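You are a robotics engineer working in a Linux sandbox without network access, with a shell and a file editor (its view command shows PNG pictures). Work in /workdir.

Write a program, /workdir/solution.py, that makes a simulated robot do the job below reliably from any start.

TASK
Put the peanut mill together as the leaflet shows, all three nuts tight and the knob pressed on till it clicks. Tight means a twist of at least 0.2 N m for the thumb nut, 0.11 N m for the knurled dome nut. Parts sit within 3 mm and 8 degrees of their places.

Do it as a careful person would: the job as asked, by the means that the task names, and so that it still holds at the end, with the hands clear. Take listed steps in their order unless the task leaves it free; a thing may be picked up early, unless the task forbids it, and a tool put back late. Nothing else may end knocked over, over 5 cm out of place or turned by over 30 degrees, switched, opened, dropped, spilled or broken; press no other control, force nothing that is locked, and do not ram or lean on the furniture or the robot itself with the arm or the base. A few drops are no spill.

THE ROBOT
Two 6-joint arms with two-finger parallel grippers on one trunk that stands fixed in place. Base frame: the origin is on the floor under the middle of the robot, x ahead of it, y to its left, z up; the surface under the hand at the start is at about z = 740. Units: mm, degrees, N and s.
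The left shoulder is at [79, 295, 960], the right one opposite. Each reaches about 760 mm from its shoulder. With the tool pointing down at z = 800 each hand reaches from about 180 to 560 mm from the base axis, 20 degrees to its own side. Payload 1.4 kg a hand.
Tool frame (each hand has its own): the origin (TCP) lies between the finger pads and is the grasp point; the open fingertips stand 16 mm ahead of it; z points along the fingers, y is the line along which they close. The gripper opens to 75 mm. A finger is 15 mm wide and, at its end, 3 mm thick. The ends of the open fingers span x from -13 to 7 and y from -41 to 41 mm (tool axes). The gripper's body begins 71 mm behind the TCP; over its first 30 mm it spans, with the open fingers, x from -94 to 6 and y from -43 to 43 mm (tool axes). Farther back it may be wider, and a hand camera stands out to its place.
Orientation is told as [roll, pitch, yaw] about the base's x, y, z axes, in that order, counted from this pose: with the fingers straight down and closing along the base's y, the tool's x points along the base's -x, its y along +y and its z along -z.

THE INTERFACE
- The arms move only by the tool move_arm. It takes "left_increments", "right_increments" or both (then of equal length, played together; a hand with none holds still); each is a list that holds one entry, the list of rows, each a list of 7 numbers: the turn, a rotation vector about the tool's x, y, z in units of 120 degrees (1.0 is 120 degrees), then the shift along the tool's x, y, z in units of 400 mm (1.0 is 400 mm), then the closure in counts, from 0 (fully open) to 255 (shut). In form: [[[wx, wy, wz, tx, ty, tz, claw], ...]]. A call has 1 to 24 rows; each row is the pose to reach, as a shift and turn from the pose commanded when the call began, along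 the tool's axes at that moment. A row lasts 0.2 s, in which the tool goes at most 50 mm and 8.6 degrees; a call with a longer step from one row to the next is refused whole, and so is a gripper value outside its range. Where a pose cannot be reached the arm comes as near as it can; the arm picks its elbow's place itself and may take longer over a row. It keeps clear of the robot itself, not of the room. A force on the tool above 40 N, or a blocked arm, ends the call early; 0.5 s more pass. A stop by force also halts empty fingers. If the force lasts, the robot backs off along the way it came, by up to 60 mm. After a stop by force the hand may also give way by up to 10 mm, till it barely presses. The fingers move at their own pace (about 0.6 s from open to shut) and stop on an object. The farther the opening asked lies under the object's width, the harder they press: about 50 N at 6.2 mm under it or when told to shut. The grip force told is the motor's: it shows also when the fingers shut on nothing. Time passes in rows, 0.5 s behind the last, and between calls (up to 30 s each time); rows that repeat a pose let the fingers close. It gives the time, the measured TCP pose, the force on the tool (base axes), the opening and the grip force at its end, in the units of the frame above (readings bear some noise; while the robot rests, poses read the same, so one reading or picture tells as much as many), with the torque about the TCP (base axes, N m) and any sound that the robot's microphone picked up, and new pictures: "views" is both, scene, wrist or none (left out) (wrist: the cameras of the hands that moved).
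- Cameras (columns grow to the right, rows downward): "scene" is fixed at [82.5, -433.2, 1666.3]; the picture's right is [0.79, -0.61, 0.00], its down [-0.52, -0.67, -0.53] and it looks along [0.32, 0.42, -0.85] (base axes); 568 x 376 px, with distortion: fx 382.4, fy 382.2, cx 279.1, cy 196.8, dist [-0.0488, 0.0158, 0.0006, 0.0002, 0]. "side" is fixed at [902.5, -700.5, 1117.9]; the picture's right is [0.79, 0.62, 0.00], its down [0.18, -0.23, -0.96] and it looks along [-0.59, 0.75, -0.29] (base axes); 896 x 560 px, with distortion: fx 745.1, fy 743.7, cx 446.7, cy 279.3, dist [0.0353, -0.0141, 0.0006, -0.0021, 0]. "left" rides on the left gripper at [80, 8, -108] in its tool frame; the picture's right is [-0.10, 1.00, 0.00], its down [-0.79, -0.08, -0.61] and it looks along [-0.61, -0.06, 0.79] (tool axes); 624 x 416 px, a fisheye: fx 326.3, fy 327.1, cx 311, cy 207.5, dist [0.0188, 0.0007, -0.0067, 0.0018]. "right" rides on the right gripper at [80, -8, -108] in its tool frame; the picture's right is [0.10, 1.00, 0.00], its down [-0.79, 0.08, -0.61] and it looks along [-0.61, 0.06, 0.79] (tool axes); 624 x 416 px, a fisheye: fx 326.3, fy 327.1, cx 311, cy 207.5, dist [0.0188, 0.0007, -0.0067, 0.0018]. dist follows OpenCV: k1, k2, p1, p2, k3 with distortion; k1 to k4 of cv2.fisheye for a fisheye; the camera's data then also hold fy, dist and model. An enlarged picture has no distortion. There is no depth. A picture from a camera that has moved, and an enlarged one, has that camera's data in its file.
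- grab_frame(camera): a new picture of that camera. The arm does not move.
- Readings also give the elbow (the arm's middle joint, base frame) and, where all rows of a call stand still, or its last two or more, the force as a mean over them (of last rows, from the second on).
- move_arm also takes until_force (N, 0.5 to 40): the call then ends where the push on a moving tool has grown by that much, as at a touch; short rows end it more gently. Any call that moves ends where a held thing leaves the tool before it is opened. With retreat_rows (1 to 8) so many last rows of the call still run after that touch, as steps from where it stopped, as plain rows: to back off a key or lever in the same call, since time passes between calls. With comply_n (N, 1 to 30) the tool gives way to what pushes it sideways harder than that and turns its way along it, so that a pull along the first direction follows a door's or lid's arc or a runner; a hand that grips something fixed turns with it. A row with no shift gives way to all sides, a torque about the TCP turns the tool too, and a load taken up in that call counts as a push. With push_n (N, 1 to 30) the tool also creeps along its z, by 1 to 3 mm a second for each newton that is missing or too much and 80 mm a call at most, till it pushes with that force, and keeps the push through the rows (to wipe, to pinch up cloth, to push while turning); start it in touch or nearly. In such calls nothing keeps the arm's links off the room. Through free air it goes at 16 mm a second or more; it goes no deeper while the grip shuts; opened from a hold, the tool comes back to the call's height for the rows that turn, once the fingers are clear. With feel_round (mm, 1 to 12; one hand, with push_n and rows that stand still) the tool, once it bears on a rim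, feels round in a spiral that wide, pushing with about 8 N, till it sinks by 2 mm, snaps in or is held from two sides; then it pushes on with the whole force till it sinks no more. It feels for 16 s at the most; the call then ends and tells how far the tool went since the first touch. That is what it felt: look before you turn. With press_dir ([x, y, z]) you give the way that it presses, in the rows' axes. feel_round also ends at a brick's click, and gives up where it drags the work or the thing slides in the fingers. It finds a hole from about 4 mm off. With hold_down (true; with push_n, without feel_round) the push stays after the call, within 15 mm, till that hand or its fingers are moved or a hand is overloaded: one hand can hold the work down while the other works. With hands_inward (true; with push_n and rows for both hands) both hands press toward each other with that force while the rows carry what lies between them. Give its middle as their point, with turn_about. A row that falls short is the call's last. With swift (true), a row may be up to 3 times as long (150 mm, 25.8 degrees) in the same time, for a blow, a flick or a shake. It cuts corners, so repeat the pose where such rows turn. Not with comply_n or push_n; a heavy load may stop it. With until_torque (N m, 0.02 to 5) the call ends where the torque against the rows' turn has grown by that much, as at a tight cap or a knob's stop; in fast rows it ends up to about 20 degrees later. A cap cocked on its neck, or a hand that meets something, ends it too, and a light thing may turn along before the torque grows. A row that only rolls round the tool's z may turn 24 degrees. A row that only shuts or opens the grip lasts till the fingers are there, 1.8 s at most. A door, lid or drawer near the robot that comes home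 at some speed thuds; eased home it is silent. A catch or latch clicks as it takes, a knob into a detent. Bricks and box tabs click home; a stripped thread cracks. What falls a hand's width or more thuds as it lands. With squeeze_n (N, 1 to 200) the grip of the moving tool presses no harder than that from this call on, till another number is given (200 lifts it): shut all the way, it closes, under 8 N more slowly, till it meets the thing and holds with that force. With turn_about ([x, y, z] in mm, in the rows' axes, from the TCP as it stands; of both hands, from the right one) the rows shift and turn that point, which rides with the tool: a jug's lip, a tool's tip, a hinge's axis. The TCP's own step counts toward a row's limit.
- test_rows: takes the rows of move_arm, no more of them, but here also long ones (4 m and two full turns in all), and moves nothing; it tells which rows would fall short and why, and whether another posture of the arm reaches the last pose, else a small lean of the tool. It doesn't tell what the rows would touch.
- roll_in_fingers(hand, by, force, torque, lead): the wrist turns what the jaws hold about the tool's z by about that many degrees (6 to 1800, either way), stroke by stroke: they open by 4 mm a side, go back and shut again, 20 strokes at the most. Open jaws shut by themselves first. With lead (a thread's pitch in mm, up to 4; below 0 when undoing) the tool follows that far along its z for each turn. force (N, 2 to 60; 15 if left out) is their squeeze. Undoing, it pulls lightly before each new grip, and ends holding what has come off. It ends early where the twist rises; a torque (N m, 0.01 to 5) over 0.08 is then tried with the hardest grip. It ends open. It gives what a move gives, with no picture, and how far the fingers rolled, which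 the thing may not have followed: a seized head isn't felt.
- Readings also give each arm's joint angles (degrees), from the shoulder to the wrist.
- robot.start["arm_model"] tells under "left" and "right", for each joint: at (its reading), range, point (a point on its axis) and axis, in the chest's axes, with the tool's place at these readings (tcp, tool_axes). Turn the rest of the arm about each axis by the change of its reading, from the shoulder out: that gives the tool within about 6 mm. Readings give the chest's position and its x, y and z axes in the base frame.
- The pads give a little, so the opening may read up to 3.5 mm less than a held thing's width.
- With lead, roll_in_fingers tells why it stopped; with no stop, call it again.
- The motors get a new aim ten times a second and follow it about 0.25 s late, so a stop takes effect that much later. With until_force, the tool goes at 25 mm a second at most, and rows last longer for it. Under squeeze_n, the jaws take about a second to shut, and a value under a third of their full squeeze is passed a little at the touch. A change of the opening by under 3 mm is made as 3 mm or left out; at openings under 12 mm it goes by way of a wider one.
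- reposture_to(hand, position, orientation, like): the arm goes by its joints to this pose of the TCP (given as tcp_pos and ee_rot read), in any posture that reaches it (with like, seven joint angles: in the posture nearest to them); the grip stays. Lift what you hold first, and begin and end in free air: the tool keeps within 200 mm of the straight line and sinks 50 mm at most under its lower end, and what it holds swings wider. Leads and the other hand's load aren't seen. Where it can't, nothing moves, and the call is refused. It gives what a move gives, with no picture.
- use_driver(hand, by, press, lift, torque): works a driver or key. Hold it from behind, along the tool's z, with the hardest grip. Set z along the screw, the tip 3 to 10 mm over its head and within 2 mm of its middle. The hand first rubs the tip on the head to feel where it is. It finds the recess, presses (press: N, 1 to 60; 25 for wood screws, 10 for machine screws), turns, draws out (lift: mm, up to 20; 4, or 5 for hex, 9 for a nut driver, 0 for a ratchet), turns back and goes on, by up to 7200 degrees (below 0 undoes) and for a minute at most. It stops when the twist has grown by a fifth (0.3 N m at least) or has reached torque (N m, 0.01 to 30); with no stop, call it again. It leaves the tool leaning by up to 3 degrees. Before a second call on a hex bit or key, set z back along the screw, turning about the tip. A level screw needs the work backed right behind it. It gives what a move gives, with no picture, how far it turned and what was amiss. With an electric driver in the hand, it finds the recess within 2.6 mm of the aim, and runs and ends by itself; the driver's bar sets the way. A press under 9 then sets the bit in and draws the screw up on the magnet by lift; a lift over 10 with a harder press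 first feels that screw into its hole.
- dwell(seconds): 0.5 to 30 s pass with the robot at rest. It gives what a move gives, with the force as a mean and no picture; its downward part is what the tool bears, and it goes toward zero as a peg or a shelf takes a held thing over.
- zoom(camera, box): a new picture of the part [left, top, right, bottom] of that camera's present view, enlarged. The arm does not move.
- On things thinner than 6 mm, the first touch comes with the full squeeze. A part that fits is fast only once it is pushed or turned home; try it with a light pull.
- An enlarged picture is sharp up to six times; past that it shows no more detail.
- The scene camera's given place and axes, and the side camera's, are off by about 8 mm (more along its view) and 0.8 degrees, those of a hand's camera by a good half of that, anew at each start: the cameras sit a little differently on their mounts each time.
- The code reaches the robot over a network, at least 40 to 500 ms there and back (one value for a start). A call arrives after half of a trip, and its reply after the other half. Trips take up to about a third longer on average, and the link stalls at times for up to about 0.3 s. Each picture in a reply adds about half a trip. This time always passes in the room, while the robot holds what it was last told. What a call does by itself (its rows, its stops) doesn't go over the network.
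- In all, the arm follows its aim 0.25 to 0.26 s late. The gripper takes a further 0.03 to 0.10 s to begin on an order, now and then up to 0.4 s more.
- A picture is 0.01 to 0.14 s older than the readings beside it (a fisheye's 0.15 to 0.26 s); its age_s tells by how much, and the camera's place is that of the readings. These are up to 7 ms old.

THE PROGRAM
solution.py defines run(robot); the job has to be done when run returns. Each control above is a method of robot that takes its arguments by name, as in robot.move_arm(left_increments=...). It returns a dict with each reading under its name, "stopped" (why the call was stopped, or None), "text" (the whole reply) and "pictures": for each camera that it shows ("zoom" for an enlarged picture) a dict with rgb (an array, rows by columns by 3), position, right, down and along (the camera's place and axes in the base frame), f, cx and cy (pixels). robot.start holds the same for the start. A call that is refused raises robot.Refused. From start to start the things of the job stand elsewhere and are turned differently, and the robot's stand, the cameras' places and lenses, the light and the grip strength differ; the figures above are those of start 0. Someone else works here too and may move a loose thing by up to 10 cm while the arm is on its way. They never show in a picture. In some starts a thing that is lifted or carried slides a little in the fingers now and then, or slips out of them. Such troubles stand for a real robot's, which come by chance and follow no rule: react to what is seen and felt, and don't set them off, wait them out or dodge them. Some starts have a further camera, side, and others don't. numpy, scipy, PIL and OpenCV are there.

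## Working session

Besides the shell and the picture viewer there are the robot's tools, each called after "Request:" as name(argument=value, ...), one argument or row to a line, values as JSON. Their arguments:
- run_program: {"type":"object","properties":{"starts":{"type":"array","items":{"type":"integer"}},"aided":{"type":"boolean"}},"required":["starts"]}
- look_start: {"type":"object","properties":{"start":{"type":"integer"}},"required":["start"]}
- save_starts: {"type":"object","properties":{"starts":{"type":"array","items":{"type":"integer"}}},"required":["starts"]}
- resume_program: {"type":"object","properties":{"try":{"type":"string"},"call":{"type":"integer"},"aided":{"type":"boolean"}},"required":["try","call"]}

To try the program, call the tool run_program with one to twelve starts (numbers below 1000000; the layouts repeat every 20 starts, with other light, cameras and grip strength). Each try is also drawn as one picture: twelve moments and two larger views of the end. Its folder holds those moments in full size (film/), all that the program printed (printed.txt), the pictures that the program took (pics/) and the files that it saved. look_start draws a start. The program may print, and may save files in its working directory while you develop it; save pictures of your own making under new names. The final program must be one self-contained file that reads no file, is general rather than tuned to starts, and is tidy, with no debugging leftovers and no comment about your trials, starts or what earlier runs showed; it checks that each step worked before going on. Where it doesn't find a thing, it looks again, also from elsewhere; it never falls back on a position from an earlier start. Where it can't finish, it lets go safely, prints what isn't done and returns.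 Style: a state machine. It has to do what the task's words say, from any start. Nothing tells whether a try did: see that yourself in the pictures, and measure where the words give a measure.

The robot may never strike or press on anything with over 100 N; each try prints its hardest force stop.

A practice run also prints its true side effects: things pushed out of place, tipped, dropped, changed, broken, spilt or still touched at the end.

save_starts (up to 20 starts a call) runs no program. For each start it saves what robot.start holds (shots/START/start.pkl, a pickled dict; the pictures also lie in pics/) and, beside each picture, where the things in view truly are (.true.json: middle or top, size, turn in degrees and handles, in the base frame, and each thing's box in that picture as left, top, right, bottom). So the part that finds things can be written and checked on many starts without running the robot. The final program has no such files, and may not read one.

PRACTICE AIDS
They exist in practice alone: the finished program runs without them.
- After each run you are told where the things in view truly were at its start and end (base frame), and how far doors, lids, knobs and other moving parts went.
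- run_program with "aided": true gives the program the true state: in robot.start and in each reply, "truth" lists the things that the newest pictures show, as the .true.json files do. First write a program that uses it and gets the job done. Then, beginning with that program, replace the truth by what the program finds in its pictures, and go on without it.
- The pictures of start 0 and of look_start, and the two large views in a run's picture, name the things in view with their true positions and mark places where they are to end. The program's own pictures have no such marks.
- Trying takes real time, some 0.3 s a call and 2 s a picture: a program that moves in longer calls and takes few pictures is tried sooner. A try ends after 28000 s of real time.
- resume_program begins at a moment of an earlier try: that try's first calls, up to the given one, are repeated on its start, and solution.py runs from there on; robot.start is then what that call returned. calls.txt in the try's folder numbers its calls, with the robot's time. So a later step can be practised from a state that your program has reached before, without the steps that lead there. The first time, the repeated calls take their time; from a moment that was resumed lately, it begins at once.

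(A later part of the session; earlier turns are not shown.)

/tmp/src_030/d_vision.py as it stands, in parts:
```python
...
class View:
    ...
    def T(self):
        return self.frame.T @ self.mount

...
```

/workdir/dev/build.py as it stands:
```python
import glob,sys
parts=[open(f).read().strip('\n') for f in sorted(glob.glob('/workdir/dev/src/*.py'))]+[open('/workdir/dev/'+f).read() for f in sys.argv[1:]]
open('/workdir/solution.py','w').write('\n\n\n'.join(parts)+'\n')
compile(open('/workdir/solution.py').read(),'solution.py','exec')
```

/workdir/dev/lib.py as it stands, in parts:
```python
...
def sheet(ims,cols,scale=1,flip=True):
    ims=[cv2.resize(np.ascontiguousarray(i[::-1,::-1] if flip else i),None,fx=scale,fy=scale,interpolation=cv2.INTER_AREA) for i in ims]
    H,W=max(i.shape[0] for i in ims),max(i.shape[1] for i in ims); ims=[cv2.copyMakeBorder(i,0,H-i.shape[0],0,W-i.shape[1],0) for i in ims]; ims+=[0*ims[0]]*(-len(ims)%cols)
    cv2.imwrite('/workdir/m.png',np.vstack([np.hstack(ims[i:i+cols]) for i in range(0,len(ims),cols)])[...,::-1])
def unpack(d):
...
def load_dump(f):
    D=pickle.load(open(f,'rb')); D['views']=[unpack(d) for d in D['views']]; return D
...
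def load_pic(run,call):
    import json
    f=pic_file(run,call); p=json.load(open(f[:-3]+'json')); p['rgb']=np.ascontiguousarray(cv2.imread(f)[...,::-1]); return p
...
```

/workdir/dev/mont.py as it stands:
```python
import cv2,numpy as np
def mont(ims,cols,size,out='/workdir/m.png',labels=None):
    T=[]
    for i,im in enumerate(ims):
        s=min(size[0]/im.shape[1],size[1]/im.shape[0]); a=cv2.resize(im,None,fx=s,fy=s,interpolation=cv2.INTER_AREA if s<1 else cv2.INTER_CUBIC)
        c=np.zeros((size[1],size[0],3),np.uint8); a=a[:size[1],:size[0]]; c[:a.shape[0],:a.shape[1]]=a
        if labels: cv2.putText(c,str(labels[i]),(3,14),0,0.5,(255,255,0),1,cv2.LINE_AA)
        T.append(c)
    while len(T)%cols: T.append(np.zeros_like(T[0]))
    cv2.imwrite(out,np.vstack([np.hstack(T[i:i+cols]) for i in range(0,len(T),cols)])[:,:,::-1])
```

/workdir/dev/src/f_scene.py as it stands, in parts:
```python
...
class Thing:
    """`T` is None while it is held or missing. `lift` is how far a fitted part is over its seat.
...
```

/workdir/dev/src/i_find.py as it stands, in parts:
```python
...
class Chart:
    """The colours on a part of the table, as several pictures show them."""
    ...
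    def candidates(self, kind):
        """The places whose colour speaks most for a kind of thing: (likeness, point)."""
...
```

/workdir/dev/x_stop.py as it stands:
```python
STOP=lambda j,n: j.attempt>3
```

Request:
run_program(
  starts=[123,127,114],
  aided=true,
)

```text
start 123: the program ran to its end; ended at 186 s after 156 calls; force stops 0; side effects: none; picture: runs/031_start123/film.png
truly, at the start (base frame, mm): mill stand middle [430.0, -149.0, 798.0], turned 85.0 degrees; catch cup middle [451.0, 257.0, 776.0], turned -90.0 degrees; mill deck middle [560.0, 175.0, 761.0], turned -90.0 degrees; burr ring middle [489.0, 80.0, 759.0], turned 5.0 degrees; burr shaft middle [480.0, 170.0, 809.0], turned -90.0 degrees; feed auger middle [289.0, 257.0, 750.0], turned 94.0 degrees; seal ring middle [375.0, 237.0, 760.0], turned -90.0 degrees; mill hopper middle [557.0, -425.0, 774.0], turned -90.0 degrees; hopper lid middle [465.0, -365.0, 761.0], turned -90.0 degrees; crank spacer middle [355.0, -405.0, 760.0], turned -90.0 degrees; mill crank middle [382.0, -475.0, 766.0], turned -23.0 degrees; thumb nut middle [417.0, 92.0, 756.0], turned 138.0 degrees; thumb nut middle [338.0, -317.0, 756.0], turned -62.0 degrees; knurled dome nut middle [408.0, -619.0, 749.0], turned -114.0 degrees; crank knob middle [570.0, -609.0, 759.0], turned -138.0 degrees; crank board middle [460.0, -425.0, 749.0], turned -90.0 degrees
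truly, at the end (base frame, mm): mill stand middle [430.0, -149.0, 798.0], turned 85.0 degrees; catch cup middle [451.0, 257.0, 776.0], turned -90.0 degrees; mill deck middle [560.0, 175.0, 761.0], turned -90.0 degrees; burr ring middle [489.0, 80.0, 759.0], turned 5.0 degrees; burr shaft middle [480.0, 170.0, 809.0], turned -90.0 degrees; feed auger middle [289.0, 257.0, 750.0], turned 94.0 degrees; seal ring middle [375.0, 237.0, 760.0], turned -90.0 degrees; mill hopper middle [557.0, -425.0, 774.0], turned -90.0 degrees; hopper lid middle [465.0, -365.0, 761.0], turned -90.0 degrees; crank spacer middle [355.0, -405.0, 760.0], turned -90.0 degrees; mill crank middle [382.0, -475.0, 766.0], turned -23.0 degrees; thumb nut middle [417.0, 92.0, 756.0], turned 138.0 degrees; thumb nut middle [338.0, -317.0, 756.0], turned -62.0 degrees; knurled dome nut middle [408.0, -619.0, 749.0], turned -114.0 degrees; crank knob middle [570.0, -609.0, 759.0], turned -138.0 degrees; crank board middle [460.0, -425.0, 749.0], turned -90.0 degrees
left 0 [245. 218. 937.] [-25. -12. 125.  59.   6.  17.] [0, 0, None, 0, 1, 0, 7]
left 1 [250. 216. 936.] [-24. -11. 124.  59.   6.  16.] [0, 0, None, 0, 1, 0, 2]
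right 0 [ 263. -392.  928.] [-25.  -7. 123.  57.   1.   0.] [0, 0, 0, 0, 0, 0, 2]
right 1 [ 270. -383.  927.] [-23.  -7. 122.  57.   3.  16.] [0, 0, 0, 0, 0, 2, 3]
calls 156 cpu 18 MB 233

start 127: the program ran to its end; ended at 213 s after 157 calls; force stops 0; side effects: none; picture: runs/031_start127/film.png
truly, at the start (base frame, mm): mill stand middle [530.0, -101.0, 798.0], turned 34.0 degrees; catch cup middle [419.0, 393.0, 767.0], turned 162.0 degrees; mill deck middle [602.0, 284.0, 761.0], turned 161.0 degrees; burr ring middle [312.0, 165.0, 757.0], turned -126.0 degrees; burr shaft middle [480.0, 220.0, 809.0], turned -90.0 degrees; feed auger middle [619.0, 200.0, 750.0], turned 92.0 degrees; seal ring middle [375.0, 287.0, 760.0], turned -90.0 degrees; mill hopper middle [578.0, -403.0, 774.0], turned -96.0 degrees; hopper lid middle [487.0, -340.0, 761.0], turned -81.0 degrees; crank spacer middle [355.0, -355.0, 760.0], turned -90.0 degrees; mill crank middle [400.0, -421.0, 769.0], turned -90.0 degrees; thumb nut middle [453.0, 161.0, 756.0], turned -133.0 degrees; thumb nut middle [310.0, -429.0, 750.0], turned 69.0 degrees; knurled dome nut middle [458.0, -494.0, 753.0], turned 31.0 degrees; crank knob middle [426.0, -552.0, 759.0], turned -121.0 degrees; burr board middle [460.0, 225.0, 749.0], turned -90.0 degrees
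truly, at the end (base frame, mm): mill stand middle [530.0, -101.0, 798.0], turned 34.0 degrees; catch cup middle [419.0, 393.0, 767.0], turned 162.0 degrees; mill deck middle [602.0, 284.0, 761.0], turned 161.0 degrees; burr ring middle [312.0, 165.0, 757.0], turned -126.0 degrees; burr shaft middle [480.0, 220.0, 809.0], turned -90.0 degrees; feed auger middle [619.0, 200.0, 750.0], turned 92.0 degrees; seal ring middle [375.0, 287.0, 760.0], turned -90.0 degrees; mill hopper middle [578.0, -403.0, 774.0], turned -96.0 degrees; hopper lid middle [487.0, -340.0, 761.0], turned -81.0 degrees; crank spacer middle [355.0, -355.0, 760.0], turned -90.0 degrees; mill crank middle [400.0, -421.0, 769.0], turned -90.0 degrees; thumb nut middle [453.0, 161.0, 756.0], turned -133.0 degrees; thumb nut middle [310.0, -429.0, 750.0], turned 69.0 degrees; knurled dome nut middle [458.0, -494.0, 753.0], turned 31.0 degrees; crank knob middle [426.0, -552.0, 759.0], turned -121.0 degrees; crank board middle [460.0, -375.0, 749.0], turned -90.0 degrees
left 0 [260. 256. 926.] [-14. -13. 128.  58.   4.  15.] [0, 0, 0, 1, 0, 0, 0]
left 1 [258. 255. 926.] [-15. -14. 129.  58.   4.  14.] [0, 0, 0, 2, 0, 1, 1]
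right 0 [ 253. -357.  935.] [-17.  -1. 117.  71.   2.   5.] [0, 0, 0, 0, 0, 0, 1]
right 1 [ 242. -324.  929.] [-11. -15. 129.  65.   7.  39.] [0, 0, 0, 0, 0, 1, 0]
calls 157 cpu 18 MB 232

start 114: the program ran to its end; ended at 197 s after 156 calls; force stops 0; side effects: none; picture: runs/031_start114/film.png
truly, at the start (base frame, mm): mill stand middle [474.0, -214.0, 798.0], turned 4.0 degrees; catch cup middle [445.0, 253.0, 776.0], turned 97.0 degrees; mill deck middle [562.0, 129.0, 761.0], turned 103.0 degrees; burr ring middle [475.0, 103.0, 759.0], turned -90.0 degrees; burr shaft middle [480.0, 170.0, 809.0], turned -90.0 degrees; feed auger middle [420.0, 74.0, 764.0], turned 11.0 degrees; seal ring middle [375.0, 237.0, 760.0], turned -90.0 degrees; mill hopper middle [557.0, -425.0, 774.0], turned -90.0 degrees; hopper lid middle [422.0, -340.0, 761.0], turned 170.0 degrees; crank spacer middle [355.0, -405.0, 760.0], turned -90.0 degrees; mill crank middle [474.0, -432.0, 760.0], turned 96.0 degrees; thumb nut middle [312.0, 248.0, 751.0], turned 53.0 degrees; thumb nut middle [311.0, -331.0, 751.0], turned -38.0 degrees; knurled dome nut middle [388.0, -590.0, 749.0], turned 160.0 degrees; crank knob middle [458.0, -510.0, 768.0], turned -102.0 degrees; burr board middle [460.0, 175.0, 749.0], turned -90.0 degrees
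truly, at the end (base frame, mm): mill stand middle [474.0, -214.0, 798.0], turned 4.0 degrees; catch cup middle [445.0, 253.0, 776.0], turned 97.0 degrees; mill deck middle [562.0, 129.0, 761.0], turned 103.0 degrees; burr ring middle [475.0, 103.0, 759.0], turned -90.0 degrees; burr shaft middle [480.0, 170.0, 809.0], turned -90.0 degrees; feed auger middle [420.0, 74.0, 764.0], turned 11.0 degrees; seal ring middle [375.0, 237.0, 760.0], turned -90.0 degrees; mill hopper middle [557.0, -425.0, 774.0], turned -90.0 degrees; hopper lid middle [422.0, -340.0, 761.0], turned 170.0 degrees; crank spacer middle [355.0, -405.0, 760.0], turned -90.0 degrees; mill crank middle [474.0, -432.0, 760.0], turned 96.0 degrees; thumb nut middle [312.0, 248.0, 751.0], turned 53.0 degrees; thumb nut middle [311.0, -331.0, 751.0], turned -38.0 degrees; knurled dome nut middle [388.0, -590.0, 749.0], turned 160.0 degrees; crank knob middle [458.0, -510.0, 768.0], turned -102.0 degrees; crank board middle [460.0, -425.0, 749.0], turned -90.0 degrees
left 0 [258. 204. 927.] [-26.  -8. 124.  57.   4.  16.] [0, 0, None, 0, 1, 0, 1]
left 1 [253. 203. 927.] [-27.  -9. 124.  57.   4.  15.] [0, 0, 0, 0, 1, 0, 2]
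right 0 [ 264. -387.  922.] [-26.  -8. 124.  55.   1.  22.] [0, 0, 0, 0, 0, 0, 1]
right 1 [ 264. -387.  922.] [-26.  -8. 125.  55.   1.  21.] [0, 0, 0, 0, 0, 1, 2]
calls 156 cpu 19 MB 234
```

```bash
cd /workdir/dev; cat > t31.py <<'E'
from lib import *
for f in sorted(glob.glob('/workdir/runs/031_start*/*survey_left.pkl'))+['/workdir/runs/030_start123/0078_survey_left.pkl']:
    D=load_dump(f); b=Thing('left board'); b.T=D['things']['left board']
    c=Chart(D['views'],[b],b.T[:3,3],(205,230)); t=np.array(D['truth']['deck']['centre'])
    print(f[14:-16],[(round(float(l),2),(p-t)[:2].round().tolist()) for l,p in c.candidates('deck')[:4]])
E
python3 t31.py; python3 build.py x_common.py x_stop.py x_log.py; (timeout 280 python3 mock.py 23 2>&1 | tail -4 | cut -c1-200)
```

```text
031_start114/0081 [(0.26, [-1.0, 44.0]), (0.09, [-137.0, -50.0])]
031_start114/0106 [(0.24, [1.0, 35.0]), (0.09, [-135.0, -51.0]), (0.07, [-173.0, 107.0])]
031_start123/0081 [(0.29, [9.0, 42.0]), (0.06, [-271.0, 88.0]), (0.04, [-293.0, -152.0])]
031_start123/0106 [(0.26, [9.0, 35.0]), (0.07, [-273.0, 93.0]), (0.04, [-287.0, -139.0])]
031_start127/0082 [(0.22, [-18.0, 20.0]), (0.08, [-176.0, 114.0]), (0.07, [-220.0, 6.0]), (0.05, [-270.0, -126.0])]
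031_start127/0107 [(0.22, [-13.0, 16.0]), (0.08, [-219.0, 8.0]), (0.06, [-177.0, 112.0]), (0.05, [-273.0, -126.0])]
030_start123/0078 [(0.28, [9.0, 38.0]), (0.04, [-287.0, -142.0])]
The mill is assembled.
calls 1217 cpu 73 MB 178
mock 23 sim 2032 pics 245 cpu 73
```

```bash
cd /workdir/dev; python3 build.py; cd ..; python3 -c "import ast,sys;ast.parse(open('solution.py').read());import solution;print(solution.run)"; wc solution.py; grep -n -i "truth\|pickle\|open(\|imwrite\|run 0\|debug\|TODO" solution.py; grep -n "print(" solution.py; head -32 solution.py; cp solution.py dev/solution_032.py
```

```text
<function run at 0x7f129bfd8900>
  2573  15551 121919 solution.py
2423:                print(f"{state.name}: {trouble}")
2565:                print(f"The {arm.name} hand is not clear: {trouble}")
2567:        print("Not done: " + ", ".join(left) if left else "The mill is assembled.")
from collections import Counter
from dataclasses import dataclass
from enum import Enum, auto
from functools import cached_property, lru_cache
from itertools import combinations, islice, product

import cv2
import numpy as np
from scipy import ndimage
from scipy.optimize import least_squares
from scipy.spatial import ConvexHull
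from scipy.spatial.distance import cdist
from scipy.spatial.transform import Rotation

# ----------------------------------------------------------------------------
# Geometry. Poses are 4 x 4 matrices in mm; angles are in radians.
# ----------------------------------------------------------------------------

DEG = np.pi / 180
UP = np.array([0.0, 0.0, 1.0])
norm = np.linalg.norm


def unit(v):
    v = np.asarray(v, float)
    return v / (norm(v, axis=-1, keepdims=True) + 1e-12)


def rot(vector):
    return cv2.Rodrigues(np.asarray(vector, float))[0]
```

Request:
run_program(
  starts=[143,148,149,150,151,152,153,154,156,157,158,159],
)

```text
start 143: the program ran to its end; ended at 2648 s after 1380 calls; force stops 0; side effects: none; picture: runs/032_start143/film.png
truly, at the start (base frame, mm): mill stand middle [430.0, -149.0, 798.0], turned 85.0 degrees; catch cup middle [451.0, 257.0, 776.0], turned -90.0 degrees; mill deck middle [560.0, 175.0, 761.0], turned -90.0 degrees; burr ring middle [489.0, 80.0, 759.0], turned 5.0 degrees; burr shaft middle [480.0, 170.0, 809.0], turned -90.0 degrees; feed auger middle [289.0, 257.0, 750.0], turned 94.0 degrees; seal ring middle [375.0, 237.0, 760.0], turned -90.0 degrees; mill hopper middle [557.0, -425.0, 774.0], turned -90.0 degrees; hopper lid middle [465.0, -365.0, 761.0], turned -90.0 degrees; crank spacer middle [355.0, -405.0, 760.0], turned -90.0 degrees; mill crank middle [382.0, -475.0, 766.0], turned -23.0 degrees; thumb nut middle [417.0, 92.0, 756.0], turned 138.0 degrees; thumb nut middle [338.0, -317.0, 756.0], turned -62.0 degrees; knurled dome nut middle [408.0, -619.0, 749.0], turned -114.0 degrees; crank knob middle [570.0, -609.0, 759.0], turned -138.0 degrees; crank board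 middle [460.0, -425.0, 749.0], turned -90.0 degrees
truly, at the end (base frame, mm): mill stand middle [413.0, -87.0, 798.0], turned 85.0 degrees; catch cup middle [414.0, -87.0, 778.0], turned -134.0 degrees; mill deck middle [413.0, -88.0, 822.0], turned -95.0 degrees; burr ring middle [413.0, -87.0, 830.0], turned -16.0 degrees; burr shaft middle [413.0, -87.0, 871.0], turned -100.0 degrees; feed auger middle [413.0, -87.0, 853.0], turned 128.0 degrees; seal ring middle [413.0, -88.0, 832.0], turned -152.0 degrees; mill hopper middle [413.0, -88.0, 860.0], turned -95.0 degrees; hopper lid middle [413.0, -86.0, 891.0], turned -50.0 degrees; crank spacer middle [413.0, -86.0, 906.0], turned -40.0 degrees; mill crank middle [419.0, -52.0, 918.0], turned 80.0 degrees; thumb nut middle [419.0, -12.0, 848.0], turned 109.0 degrees; thumb nut middle [407.0, -162.0, 848.0], turned 19.0 degrees; knurled dome nut middle [413.0, -86.0, 930.0], turned -20.0 degrees; crank knob middle [424.0, -18.0, 927.0], turned -73.0 degrees; crank board middle [460.0, -425.0, 749.0], turned -90.0 degrees
PICK: the lid is not where it was
The mill is assembled.

start 148: the program ran to its end; ended at 2523 s after 1372 calls; force stops 0; side effects: none; picture: runs/032_start148/film.png
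truly, at the start (base frame, mm): mill stand middle [483.0, -91.0, 798.0], turned -65.0 degrees; catch cup middle [592.0, 338.0, 767.0], turned -120.0 degrees; mill deck middle [610.0, 175.0, 761.0], turned -90.0 degrees; burr ring middle [359.0, 241.0, 756.0], turned -13.0 degrees; burr shaft middle [530.0, 170.0, 809.0], turned -90.0 degrees; feed auger middle [377.0, 173.0, 764.0], turned -37.0 degrees; seal ring middle [425.0, 237.0, 760.0], turned -90.0 degrees; mill hopper middle [617.0, -422.0, 774.0], turned -87.0 degrees; hopper lid middle [407.0, -317.0, 759.0], turned 98.0 degrees; crank spacer middle [414.0, -413.0, 760.0], turned -87.0 degrees; mill crank middle [464.0, -517.0, 760.0], turned -174.0 degrees; thumb nut middle [454.0, 101.0, 756.0], turned -44.0 degrees; thumb nut middle [371.0, -458.0, 750.0], turned -141.0 degrees; knurled dome nut middle [560.0, -532.0, 758.0], turned 163.0 degrees; crank knob middle [463.0, -582.0, 759.0], turned -9.0 degrees; burr board middle [510.0, 175.0, 749.0], turned -90.0 degrees
truly, at the end (base frame, mm): mill stand middle [409.0, -105.0, 798.0], turned -88.0 degrees; catch cup middle [408.0, -105.0, 778.0], turned -166.0 degrees; mill deck middle [408.0, -105.0, 822.0], turned -88.0 degrees; burr ring middle [408.0, -105.0, 830.0], turned -111.0 degrees; burr shaft middle [409.0, -104.0, 871.0], turned 29.0 degrees; feed auger middle [409.0, -104.0, 853.0], turned 31.0 degrees; seal ring middle [408.0, -105.0, 832.0], turned -132.0 degrees; mill hopper middle [409.0, -105.0, 860.0], turned -88.0 degrees; hopper lid middle [409.0, -103.0, 891.0], turned 47.0 degrees; crank spacer middle [409.0, -103.0, 906.0], turned -110.0 degrees; mill crank middle [409.0, -68.0, 917.0], turned 89.0 degrees; thumb nut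 middle [407.0, -30.0, 848.0], turned -94.0 degrees; thumb nut middle [411.0, -180.0, 848.0], turned -146.0 degrees; knurled dome nut middle [409.0, -102.0, 930.0], turned 11.0 degrees; crank knob middle [410.0, -33.0, 926.0], turned 53.0 degrees; crank board middle [520.0, -427.0, 749.0], turned -87.0 degrees
The mill is assembled.

start 149: the program ran to its end; ended at 2660 s after 1460 calls; force stops 0; side effects: none; picture: runs/032_start149/film.png
truly, at the start (base frame, mm): mill stand middle [573.0, -28.0, 798.0], turned 46.0 degrees; catch cup middle [572.0, 402.0, 772.0], turned 44.0 degrees; mill deck middle [660.0, 275.0, 761.0], turned -90.0 degrees; burr ring middle [478.0, 241.0, 759.0], turned 140.0 degrees; burr shaft middle [580.0, 270.0, 809.0], turned -90.0 degrees; feed auger middle [424.0, 225.0, 764.0], turned -92.0 degrees; seal ring middle [475.0, 337.0, 760.0], turned -90.0 degrees; mill hopper middle [690.0, -350.0, 774.0], turned -51.0 degrees; hopper lid middle [565.0, -265.0, 761.0], turned -90.0 degrees; crank spacer middle [455.0, -305.0, 760.0], turned -90.0 degrees; mill crank middle [479.0, -374.0, 760.0], turned 173.0 degrees; thumb nut middle [523.0, 187.0, 756.0], turned -179.0 degrees; thumb nut middle [560.0, -205.0, 750.0], turned -87.0 degrees; knurled dome nut middle [517.0, -494.0, 749.0], turned -101.0 degrees; crank knob middle [575.0, -340.0, 768.0], turned -90.0 degrees; crank board middle [560.0, -325.0, 749.0], turned -90.0 degrees
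truly, at the end (base frame, mm): mill stand middle [454.0, -10.0, 798.0], turned 85.0 degrees; catch cup middle [454.0, -11.0, 778.0], turned 10.0 degrees; mill deck middle [453.0, -11.0, 822.0], turned -95.0 degrees; burr ring middle [453.0, -11.0, 830.0], turned 105.0 degrees; burr shaft middle [454.0, -10.0, 871.0], turned 84.0 degrees; feed auger middle [454.0, -11.0, 853.0], turned 32.0 degrees; seal ring middle [453.0, -10.0, 832.0], turned -123.0 degrees; mill hopper middle [454.0, -11.0, 860.0], turned -95.0 degrees; hopper lid middle [454.0, -10.0, 891.0], turned -49.0 degrees; crank spacer middle [455.0, -11.0, 906.0], turned -88.0 degrees; mill crank middle [458.0, 24.0, 918.0], turned 84.0 degrees; thumb nut middle [460.0, 64.0, 848.0], turned 136.0 degrees; thumb nut middle [447.0, -85.0, 848.0], turned -158.0 degrees; knurled dome nut middle [455.0, -10.0, 930.0], turned 162.0 degrees; crank knob middle [462.0, 59.0, 927.0], turned -28.0 degrees; burr board middle [560.0, 275.0, 749.0], turned -90.0 degrees
INSERT: the right arm stopped: out of reach
RECOVER: the left arm stopped: out of reach
The mill is assembled.

start 150: the program ran to its end; ended at 855 s after 469 calls; force stops 0; side effects: none; picture: runs/032_start150/film.png
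truly, at the start (base frame, mm): mill stand middle [530.0, 18.0, 798.0], turned -59.0 degrees; catch cup middle [585.0, 411.0, 771.0], turned -85.0 degrees; mill deck middle [660.0, 275.0, 761.0], turned -90.0 degrees; burr ring middle [575.0, 203.0, 759.0], turned -90.0 degrees; burr shaft middle [580.0, 270.0, 809.0], turned -90.0 degrees; feed auger middle [392.0, 249.0, 750.0], turned 96.0 degrees; seal ring middle [475.0, 337.0, 760.0], turned -90.0 degrees; mill hopper middle [659.0, -425.0, 774.0], turned -109.0 degrees; hopper lid middle [542.0, -290.0, 761.0], turned -11.0 degrees; crank spacer middle [455.0, -290.0, 760.0], turned -105.0 degrees; mill crank middle [496.0, -443.0, 753.0], turned 162.0 degrees; thumb nut middle [513.0, 234.0, 756.0], turned 89.0 degrees; thumb nut middle [429.0, -355.0, 756.0], turned -44.0 degrees; knurled dome nut middle [545.0, -414.0, 758.0], turned -105.0 degrees; crank knob middle [533.0, -359.0, 768.0], turned 33.0 degrees; burr board middle [560.0, 275.0, 749.0], turned -90.0 degrees
truly, at the end (base frame, mm): mill stand middle [530.0, 18.0, 798.0], turned -59.0 degrees; catch cup middle [585.0, 411.0, 771.0], turned -85.0 degrees; mill deck middle [660.0, 275.0, 761.0], turned -90.0 degrees; burr ring middle [575.0, 203.0, 759.0], turned -90.0 degrees; burr shaft middle [580.0, 270.0, 809.0], turned -90.0 degrees; feed auger middle [392.0, 249.0, 750.0], turned 96.0 degrees; seal ring middle [475.0, 337.0, 760.0], turned -90.0 degrees; mill hopper middle [659.0, -425.0, 774.0], turned -109.0 degrees; hopper lid middle [542.0, -290.0, 761.0], turned -11.0 degrees; crank spacer middle [455.0, -290.0, 760.0], turned -105.0 degrees; mill crank middle [496.0, -443.0, 753.0], turned 162.0 degrees; thumb nut middle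 [513.0, 234.0, 756.0], turned 89.0 degrees; thumb nut middle [429.0, -355.0, 756.0], turned -44.0 degrees; knurled dome nut middle [545.0, -414.0, 758.0], turned -105.0 degrees; crank knob middle [533.0, -359.0, 768.0], turned 33.0 degrees; crank board middle [551.0, -338.0, 749.0], turned -105.0 degrees
FIND: not found: shaft
FIND: not found: shaft
FIND: no free way for the left arm
FIND: not found: shaft
FIND: no free way for the left arm
RECOVER: no free way for the left arm
RECOVER: no free way for the left arm
RECOVER: no free way for the left arm
The left hand is not clear: no free way for the left arm
Not done: cup, deck, ring, shaft, auger, seal, hopper, left nut, right nut, lid, spacer, crank, dome, knob, lining up the crank

start 151: the program ran to its end; ended at 2937 s after 1415 calls; force stops 0; side effects: none; picture: runs/032_start151/film.png
truly, at the start (base frame, mm): mill stand middle [608.0, -84.0, 798.0], turned -1.0 degrees; catch cup middle [499.0, 436.0, 767.0], turned 85.0 degrees; mill deck middle [653.0, 168.0, 761.0], turned 170.0 degrees; burr ring middle [408.0, 304.0, 756.0], turned 19.0 degrees; burr shaft middle [580.0, 270.0, 809.0], turned -90.0 degrees; feed auger middle [504.0, 224.0, 764.0], turned -4.0 degrees; seal ring middle [475.0, 337.0, 760.0], turned -90.0 degrees; mill hopper middle [667.0, -367.0, 774.0], turned 111.0 degrees; hopper lid middle [589.0, -220.0, 761.0], turned 164.0 degrees; crank spacer middle [455.0, -305.0, 760.0], turned -90.0 degrees; mill crank middle [500.0, -371.0, 769.0], turned -90.0 degrees; thumb nut middle [413.0, 206.0, 752.0], turned -81.0 degrees; thumb nut middle [527.0, -294.0, 756.0], turned 90.0 degrees; knurled dome nut middle [649.0, -497.0, 749.0], turned -90.0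 degrees; crank knob middle [551.0, -367.0, 767.0], turned -135.0 degrees; burr board middle [560.0, 275.0, 749.0], turned -90.0 degrees
truly, at the end (base frame, mm): mill stand middle [450.0, -32.0, 798.0], turned -82.0 degrees; catch cup middle [450.0, -33.0, 778.0], turned 25.0 degrees; mill deck middle [450.0, -33.0, 822.0], turned 98.0 degrees; burr ring middle [451.0, -33.0, 830.0], turned -93.0 degrees; burr shaft middle [450.0, -32.0, 871.0], turned -25.0 degrees; feed auger middle [451.0, -33.0, 853.0], turned 57.0 degrees; seal ring middle [451.0, -33.0, 832.0], turned -121.0 degrees; mill hopper middle [451.0, -33.0, 860.0], turned 98.0 degrees; hopper lid middle [450.0, -32.0, 891.0], turned -172.0 degrees; crank spacer middle [450.0, -31.0, 906.0], turned -110.0 degrees; mill crank middle [447.0, 3.0, 917.0], turned 95.0 degrees; thumb nut middle [440.0, 42.0, 848.0], turned -33.0 degrees; thumb nut middle [460.0, -106.0, 848.0], turned 89.0 degrees; knurled dome nut middle [450.0, -31.0, 930.0], turned 59.0 degrees; crank knob middle [444.0, 38.0, 927.0], turned -84.0 degrees; burr board middle [560.0, 275.0, 749.0], turned -90.0 degrees
The mill is assembled.

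start 152: the program ran to its end; ended at 2486 s after 1377 calls; force stops 0; side effects: none; picture: runs/032_start152/film.png
truly, at the start (base frame, mm): mill stand middle [618.0, 27.0, 798.0], turned 84.0 degrees; catch cup middle [520.0, 431.0, 767.0], turned 120.0 degrees; mill deck middle [705.0, 300.0, 760.0], turned 73.0 degrees; burr ring middle [503.0, 203.0, 759.0], turned 19.0 degrees; burr shaft middle [580.0, 270.0, 809.0], turned -90.0 degrees; feed auger middle [572.0, 225.0, 764.0], turned 142.0 degrees; seal ring middle [475.0, 337.0, 760.0], turned -90.0 degrees; mill hopper middle [681.0, -360.0, 774.0], turned -151.0 degrees; hopper lid middle [550.0, -234.0, 761.0], turned -99.0 degrees; crank spacer middle [431.0, -305.0, 760.0], turned -90.0 degrees; mill crank middle [453.0, -417.0, 765.0], turned 27.0 degrees; thumb nut middle [433.0, 206.0, 756.0], turned -178.0 degrees; thumb nut middle [413.0, -207.0, 752.0], turned -179.0 degrees; knurled dome nut middle [649.0, -491.0, 749.0], turned 81.0 degrees; crank knob middle [487.0, -357.0, 768.0], turned 87.0 degrees; crank board middle [536.0, -325.0, 749.0], turned -90.0 degrees
truly, at the end (base frame, mm): mill stand middle [444.0, -8.0, 798.0], turned 88.0 degrees; catch cup middle [444.0, -8.0, 778.0], turned 85.0 degrees; mill deck middle [443.0, -8.0, 822.0], turned 88.0 degrees; burr ring middle [444.0, -8.0, 830.0], turned -8.0 degrees; burr shaft middle [444.0, -8.0, 871.0], turned -153.0 degrees; feed auger middle [444.0, -8.0, 853.0], turned 77.0 degrees; seal ring middle [445.0, -8.0, 832.0], turned -121.0 degrees; mill hopper middle [444.0, -9.0, 860.0], turned -92.0 degrees; hopper lid middle [444.0, -7.0, 891.0], turned -69.0 degrees; crank spacer middle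 [444.0, -8.0, 906.0], turned -59.0 degrees; mill crank middle [446.0, 27.0, 918.0], turned 87.0 degrees; thumb nut middle [446.0, 67.0, 848.0], turned 135.0 degrees; thumb nut middle [441.0, -83.0, 848.0], turned 142.0 degrees; knurled dome nut middle [444.0, -8.0, 930.0], turned 86.0 degrees; crank knob middle [448.0, 61.0, 928.0], turned 103.0 degrees; crank board middle [536.0, -325.0, 749.0], turned -90.0 degrees
The mill is assembled.

start 153: the program ran to its end; ended at 2758 s after 1471 calls; force stops 0; side effects: none; picture: runs/032_start153/film.png
truly, at the start (base frame, mm): mill stand middle [427.0, -1.0, 798.0], turned -16.0 degrees; catch cup middle [395.0, 497.0, 767.0], turned 24.0 degrees; mill deck middle [564.0, 280.0, 761.0], turned -101.0 degrees; burr ring middle [389.0, 317.0, 759.0], turned -111.0 degrees; burr shaft middle [477.0, 324.0, 809.0], turned -89.0 degrees; feed auger middle [357.0, 189.0, 750.0], turned 1.0 degrees; seal ring middle [371.0, 389.0, 760.0], turned -89.0 degrees; mill hopper middle [557.0, -275.0, 774.0], turned -90.0 degrees; hopper lid middle [451.0, -167.0, 761.0], turned 176.0 degrees; crank spacer middle [355.0, -255.0, 760.0], turned -90.0 degrees; mill crank middle [528.0, -413.0, 751.0], turned 28.0 degrees; thumb nut middle [308.0, 295.0, 751.0], turned 20.0 degrees; thumb nut middle [327.0, -205.0, 756.0], turned 87.0 degrees; knurled dome nut middle [429.0, -424.0, 749.0], turned -77.0 degrees; crank knob middle [447.0, -314.0, 768.0], turned 123.0 degrees; crank board middle [460.0, -275.0, 749.0], turned -90.0 degrees
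truly, at the end (base frame, mm): mill stand middle [426.0, 4.0, 798.0], turned -83.0 degrees; catch cup middle [426.0, 4.0, 778.0], turned -44.0 degrees; mill deck middle [425.0, 4.0, 822.0], turned -83.0 degrees; burr ring middle [426.0, 4.0, 830.0], turned 135.0 degrees; burr shaft middle [425.0, 3.0, 871.0], turned -141.0 degrees; feed auger middle [425.0, 3.0, 853.0], turned -100.0 degrees; seal ring middle [426.0, 3.0, 832.0], turned -113.0 degrees; mill hopper middle [426.0, 4.0, 860.0], turned -83.0 degrees; hopper lid middle [426.0, 3.0, 891.0], turned 142.0 degrees; crank spacer middle [426.0, 3.0, 906.0], turned -109.0 degrees; mill crank middle [432.0, -32.0, 918.0], turned -81.0 degrees; thumb nut middle [417.0, 79.0, 848.0], turned 97.0 degrees; thumb nut middle [434.0, -70.0, 848.0], turned 83.0 degrees; knurled dome nut middle [426.0, 2.0, 930.0], turned -142.0 degrees; crank knob middle [437.0, -66.0, 927.0], turned 121.0 degrees; burr board middle [457.0, 329.0, 749.0], turned -89.0 degrees
CALIBRATE: what looked like the stand is not it
POSITION: the left arm stopped: stopped in row 13 (left hand): the arm was blocked; the commanded pose is now the measured one
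INSERT: it found no way there; nothing moved
RECOVER: it found no way there; nothing moved
The mill is assembled.

start 154: the program ran to its end; ended at 1025 s after 603 calls; force stops 0; side effects: none; picture: runs/032_start154/film.png
truly, at the start (base frame, mm): mill stand middle [474.0, -214.0, 798.0], turned 4.0 degrees; catch cup middle [445.0, 253.0, 776.0], turned 97.0 degrees; mill deck middle [562.0, 129.0, 761.0], turned 103.0 degrees; burr ring middle [475.0, 103.0, 759.0], turned -90.0 degrees; burr shaft middle [480.0, 170.0, 809.0], turned -90.0 degrees; feed auger middle [420.0, 74.0, 764.0], turned 11.0 degrees; seal ring middle [375.0, 237.0, 760.0], turned -90.0 degrees; mill hopper middle [557.0, -425.0, 774.0], turned -90.0 degrees; hopper lid middle [422.0, -340.0, 761.0], turned 170.0 degrees; crank spacer middle [355.0, -405.0, 760.0], turned -90.0 degrees; mill crank middle [474.0, -432.0, 760.0], turned 96.0 degrees; thumb nut middle [312.0, 248.0, 751.0], turned 53.0 degrees; thumb nut middle [311.0, -331.0, 751.0], turned -38.0 degrees; knurled dome nut middle [388.0, -590.0, 749.0], turned 160.0 degrees; crank knob middle [458.0, -510.0, 768.0], turned -102.0 degrees; crank board middle [460.0, -425.0, 749.0], turned -90.0 degrees
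truly, at the end (base frame, mm): mill stand middle [413.0, -100.0, 798.0], turned -85.0 degrees; catch cup middle [413.0, -101.0, 778.0], turned 90.0 degrees; mill deck middle [413.0, -101.0, 822.0], turned 95.0 degrees; burr ring middle [413.0, -102.0, 830.0], turned -160.0 degrees; burr shaft middle [414.0, -101.0, 870.0], turned -129.0 degrees; feed auger middle [414.0, -101.0, 853.0], turned 11.0 degrees; seal ring middle [419.0, -98.0, 839.0], turned -161.0 degrees; mill hopper middle [557.0, -425.0, 774.0], turned -90.0 degrees; hopper lid middle [422.0, -340.0, 761.0], turned 170.0 degrees; crank spacer middle [355.0, -405.0, 760.0], turned -90.0 degrees; mill crank middle [474.0, -432.0, 760.0], turned 96.0 degrees; thumb nut middle [312.0, 248.0, 751.0], turned 53.0 degrees; thumb nut middle [311.0, -331.0, 751.0], turned -38.0 degrees; knurled dome nut middle [388.0, -590.0, 749.0], turned 160.0 degrees; crank knob middle [458.0, -510.0, 768.0], turned -102.0 degrees; crank board middle [460.0, -425.0, 749.0], turned -90.0 degrees
INSERT: the seal has slipped out
PICK: no hand can take the seal as it seems to lie
PICK: no hand can take the seal as it seems to lie
PICK: no hand can take the seal as it seems to lie
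PICK: no hand can take the seal as it seems to lie
PICK: no hand can take the seal as it seems to lie
PICK: no hand can take the seal as it seems to lie
PICK: no hand can take the seal as it seems to lie
Not done: seal, hopper, left nut, right nut, lid, spacer, crank, dome, knob, lining up the crank

start 156: the program ran to its end; ended at 3397 s after 1445 calls; force stops 0; side effects: none; picture: runs/032_start156/film.png
truly, at the start (base frame, mm): mill stand middle [607.0, 11.0, 798.0], turned -30.0 degrees; catch cup middle [448.0, 437.0, 767.0], turned -97.0 degrees; mill deck middle [654.0, 221.0, 761.0], turned 103.0 degrees; burr ring middle [561.0, 185.0, 759.0], turned 117.0 degrees; burr shaft middle [580.0, 270.0, 809.0], turned -90.0 degrees; feed auger middle [434.0, 233.0, 764.0], turned -160.0 degrees; seal ring middle [475.0, 337.0, 760.0], turned -90.0 degrees; mill hopper middle [704.0, -371.0, 773.0], turned -95.0 degrees; hopper lid middle [521.0, -297.0, 761.0], turned -92.0 degrees; crank spacer middle [450.0, -320.0, 760.0], turned -90.0 degrees; mill crank middle [456.0, -436.0, 760.0], turned 135.0 degrees; thumb nut middle [479.0, 232.0, 756.0], turned 145.0 degrees; thumb nut middle [447.0, -242.0, 756.0], turned 137.0 degrees; knurled dome nut middle [589.0, -383.0, 758.0], turned 43.0 degrees; crank knob middle [533.0, -512.0, 759.0], turned 66.0 degrees; crank board middle [555.0, -340.0, 749.0], turned -90.0 degrees
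truly, at the end (base frame, mm): mill stand middle [455.0, -38.0, 798.0], turned -86.0 degrees; catch cup middle [455.0, -38.0, 778.0], turned -137.0 degrees; mill deck middle [454.0, -38.0, 822.0], turned 94.0 degrees; burr ring middle [455.0, -38.0, 830.0], turned 98.0 degrees; burr shaft middle [455.0, -37.0, 871.0], turned -27.0 degrees; feed auger middle [455.0, -37.0, 853.0], turned -47.0 degrees; seal ring middle [455.0, -38.0, 832.0], turned -123.0 degrees; mill hopper middle [455.0, -38.0, 860.0], turned -86.0 degrees; hopper lid middle [455.0, -37.0, 891.0], turned -63.0 degrees; crank spacer middle [455.0, -37.0, 906.0], turned -96.0 degrees; mill crank middle [454.0, -2.0, 917.0], turned 93.0 degrees; thumb nut middle [449.0, 37.0, 848.0], turned 98.0 degrees; thumb nut middle [460.0, -112.0, 848.0], turned 122.0 degrees; knurled dome nut middle [455.0, -36.0, 930.0], turned 176.0 degrees; crank knob middle [452.0, 33.0, 927.0], turned 133.0 degrees; crank board middle [555.0, -340.0, 749.0], turned -90.0 degrees
PICK: the cup is not where it was
The mill is assembled.

start 157: the program ran to its end; ended at 3066 s after 1510 calls; force stops 0; side effects: none; picture: runs/032_start157/film.png
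truly, at the start (base frame, mm): mill stand middle [636.0, -50.0, 798.0], turned -134.0 degrees; catch cup middle [568.0, 432.0, 767.0], turned -99.0 degrees; mill deck middle [660.0, 275.0, 761.0], turned -90.0 degrees; burr ring middle [541.0, 206.0, 759.0], turned -17.0 degrees; burr shaft middle [580.0, 270.0, 809.0], turned -90.0 degrees; feed auger middle [411.0, 382.0, 755.0], turned -96.0 degrees; seal ring middle [475.0, 337.0, 760.0], turned -90.0 degrees; mill hopper middle [694.0, -361.0, 774.0], turned -123.0 degrees; hopper lid middle [565.0, -265.0, 761.0], turned -90.0 degrees; crank spacer middle [455.0, -305.0, 760.0], turned -90.0 degrees; mill crank middle [500.0, -371.0, 769.0], turned -90.0 degrees; thumb nut middle [424.0, 254.0, 756.0], turned -5.0 degrees; thumb nut middle [496.0, -258.0, 756.0], turned 156.0 degrees; knurled dome nut middle [573.0, -491.0, 749.0], turned 152.0 degrees; crank knob middle [542.0, -386.0, 768.0], turned -95.0 degrees; burr board middle [560.0, 275.0, 749.0], turned -90.0 degrees
truly, at the end (base frame, mm): mill stand middle [458.0, -7.0, 798.0], turned -95.0 degrees; catch cup middle [458.0, -6.0, 778.0], turned -130.0 degrees; mill deck middle [458.0, -7.0, 822.0], turned -96.0 degrees; burr ring middle [458.0, -7.0, 830.0], turned -46.0 degrees; burr shaft middle [459.0, -7.0, 871.0], turned -94.0 degrees; feed auger middle [458.0, -7.0, 853.0], turned -67.0 degrees; seal ring middle [458.0, -7.0, 832.0], turned -124.0 degrees; mill hopper middle [459.0, -7.0, 860.0], turned -95.0 degrees; hopper lid middle [459.0, -6.0, 891.0], turned -51.0 degrees; crank spacer middle [459.0, -7.0, 906.0], turned -123.0 degrees; mill crank middle [462.0, 28.0, 918.0], turned 86.0 degrees; thumb nut middle [465.0, 68.0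, 848.0], turned -57.0 degrees; thumb nut middle [451.0, -82.0, 848.0], turned 157.0 degrees; knurled dome nut middle [459.0, -6.0, 930.0], turned -129.0 degrees; crank knob middle [464.0, 62.0, 928.0], turned -52.0 degrees; crank board middle [560.0, -325.0, 749.0], turned -90.0 degrees
ALIGN: the crank does not show on the shaft
The mill is assembled.

start 158: the program ran to its end; ended at 2549 s after 1422 calls; force stops 0; side effects: none; picture: runs/032_start158/film.png
truly, at the start (base frame, mm): mill stand middle [545.0, -33.0, 798.0], turned 149.0 degrees; catch cup middle [594.0, 450.0, 767.0], turned -52.0 degrees; mill deck middle [660.0, 275.0, 761.0], turned -90.0 degrees; burr ring middle [571.0, 157.0, 757.0], turned -16.0 degrees; burr shaft middle [580.0, 270.0, 809.0], turned -90.0 degrees; feed auger middle [392.0, 211.0, 750.0], turned 96.0 degrees; seal ring middle [475.0, 337.0, 760.0], turned -90.0 degrees; mill hopper middle [682.0, -369.0, 774.0], turned -129.0 degrees; hopper lid middle [548.0, -262.0, 761.0], turned 96.0 degrees; crank spacer middle [440.0, -321.0, 760.0], turned -86.0 degrees; mill crank middle [492.0, -447.0, 760.0], turned -130.0 degrees; thumb nut middle [528.0, 225.0, 756.0], turned 88.0 degrees; thumb nut middle [414.0, -413.0, 756.0], turned -39.0 degrees; knurled dome nut middle [497.0, -366.0, 758.0], turned -9.0 degrees; crank knob middle [562.0, -348.0, 768.0], turned -86.0 degrees; crank board middle [546.0, -334.0, 749.0], turned -86.0 degrees
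truly, at the end (base frame, mm): mill stand middle [447.0, -31.0, 798.0], turned 98.0 degrees; catch cup middle [447.0, -32.0, 778.0], turned -108.0 degrees; mill deck middle [446.0, -31.0, 822.0], turned -82.0 degrees; burr ring middle [446.0, -32.0, 830.0], turned -36.0 degrees; burr shaft middle [446.0, -31.0, 871.0], turned -25.0 degrees; feed auger middle [446.0, -32.0, 853.0], turned 118.0 degrees; seal ring middle [445.0, -32.0, 832.0], turned -128.0 degrees; mill hopper middle [447.0, -32.0, 860.0], turned -82.0 degrees; hopper lid middle [446.0, -31.0, 891.0], turned 123.0 degrees; crank spacer middle [446.0, -31.0, 906.0], turned -132.0 degrees; mill crank middle [443.0, 3.0, 918.0], turned 95.0 degrees; thumb nut middle [436.0, 43.0, 848.0], turned 44.0 degrees; thumb nut middle [458.0, -106.0, 848.0], turned -4.0 degrees; knurled dome nut middle [446.0, -31.0, 930.0], turned -179.0 degrees; crank knob middle [439.0, 38.0, 928.0], turned -30.0 degrees; crank board middle [546.0, -334.0, 749.0], turned -86.0 degrees
CALIBRATE: what looked like the stand is not it
PICK: the lid is not where it was
The mill is assembled.

start 159: the program ran to its end; ended at 2586 s after 1391 calls; force stops 0; side effects: none; picture: runs/032_start159/film.png
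truly, at the start (base frame, mm): mill stand middle [549.0, -51.0, 798.0], turned -19.0 degrees; catch cup middle [487.0, 447.0, 767.0], turned 133.0 degrees; mill deck middle [613.0, 247.0, 761.0], turned -76.0 degrees; burr ring middle [500.0, 184.0, 759.0], turned -112.0 degrees; burr shaft middle [525.0, 268.0, 809.0], turned -91.0 degrees; feed auger middle [347.0, 256.0, 750.0], turned 92.0 degrees; seal ring middle [421.0, 337.0, 760.0], turned -91.0 degrees; mill hopper middle [656.0, -358.0, 774.0], turned -111.0 degrees; hopper lid middle [458.0, -211.0, 760.0], turned -90.0 degrees; crank spacer middle [405.0, -305.0, 760.0], turned -90.0 degrees; mill crank middle [404.0, -419.0, 760.0], turned 180.0 degrees; thumb nut middle [442.0, 217.0, 756.0], turned -64.0 degrees; thumb nut middle [377.0, -206.0, 751.0], turned 70.0 degrees; knurled dome nut middle [539.0, -479.0, 749.0], turned -41.0 degrees; crank knob middle [558.0, -378.0, 768.0], turned -117.0 degrees; crank board middle [510.0, -325.0, 749.0], turned -90.0 degrees
truly, at the end (base frame, mm): mill stand middle [414.0, -29.0, 798.0], turned -78.0 degrees; catch cup middle [414.0, -29.0, 778.0], turned 111.0 degrees; mill deck middle [414.0, -29.0, 822.0], turned -78.0 degrees; burr ring middle [413.0, -29.0, 830.0], turned -144.0 degrees; burr shaft middle [414.0, -28.0, 871.0], turned -79.0 degrees; feed auger middle [414.0, -28.0, 853.0], turned 88.0 degrees; seal ring middle [413.0, -28.0, 832.0], turned -138.0 degrees; mill hopper middle [414.0, -28.0, 860.0], turned -78.0 degrees; hopper lid middle [413.0, -27.0, 891.0], turned -78.0 degrees; crank spacer middle [413.0, -27.0, 906.0], turned -102.0 degrees; mill crank middle [406.0, 7.0, 917.0], turned 101.0 degrees; thumb nut middle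 [398.0, 45.0, 848.0], turned -101.0 degrees; thumb nut middle [430.0, -102.0, 848.0], turned 26.0 degrees; knurled dome nut middle [413.0, -27.0, 930.0], turned 107.0 degrees; crank knob middle [400.0, 41.0, 927.0], turned -82.0 degrees; crank board middle [510.0, -325.0, 749.0], turned -90.0 degrees
PICK: the cup is not where it was
The mill is assembled.
```

```bash
cd /workdir/dev; ls ../runs/032_start150/pics | grep -c png; ls ../runs/032_start154/pics | grep -c png; head -c 600 ../runs/032_start150/calls.txt; echo; tail -5 ../runs/032_start150/calls.txt | cut -c1-250; cat > t31.py <<'E'
from lib import *
def calls(r): return [int(l.split()[0]) for l in open(f'/workdir/runs/{r}/calls.txt') if 'zoom' in l or 'grab' in l]
def sh(r,C,cols,s,name):
    ims=[]
    for c in C:
        im=load_pic(r,c)['rgb'][::-1,::-1]; im=cv2.resize(im,None,fx=s/max(im.shape),fy=s/max(im.shape),interpolation=cv2.INTER_AREA); cv2.putText(im,str(c),(3,14),0,0.5,(0,255,0),1); ims.append(im)
    sheet(ims,cols,1,False); os.rename('/workdir/m.png',f'/workdir/{name}.png')
C=calls('032_start150'); sh('032_start150',C[:60],10,170,'m1')
C=calls('032_start154'); sh('032_start154',C[-56:-32],6,280,'m2')
E
python3 t31.py
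```

```text
154
166
1 1.9 s move_arm
2 3.9 s move_arm
3 7.0 s move_arm
4 8.6 s move_arm
5 8.8 s zoom
6 10.3 s move_arm
7 10.5 s zoom
8 12.0 s move_arm
9 12.3 s zoom
10 14.0 s move_arm
11 15.2 s dwell
12 15.5 s grab_frame
13 17.0 s move_arm
14 18.2 s dwell
15 18.5 s zoom
16 21.1 s move_arm
17 22.4 s dwell
18 22.6 s zoom
19 24.8 s move_arm
20 26.1 s dwell
21 26.3 s zoom
22 29.1 s move_arm
23 30.4 s dwell
24 30.6 s zoom
25 32.9 s move_arm
26 34.2 s dwell
27 34.4 s zoom
28 37.0 s move_arm
29 38.2 s dwell
30 38.5 s zoom
31 42.2 s move_arm
32 45.0 s move_arm
33 46.5 s move_arm
34 46.8 s zoom
35 48.4 s move_arm
36 48.6 
465 849.7 s move_arm
466 851.1 s move_arm
467 852.5 s move_arm
468 853.9 s move_arm
469 855.1 s move_arm
```

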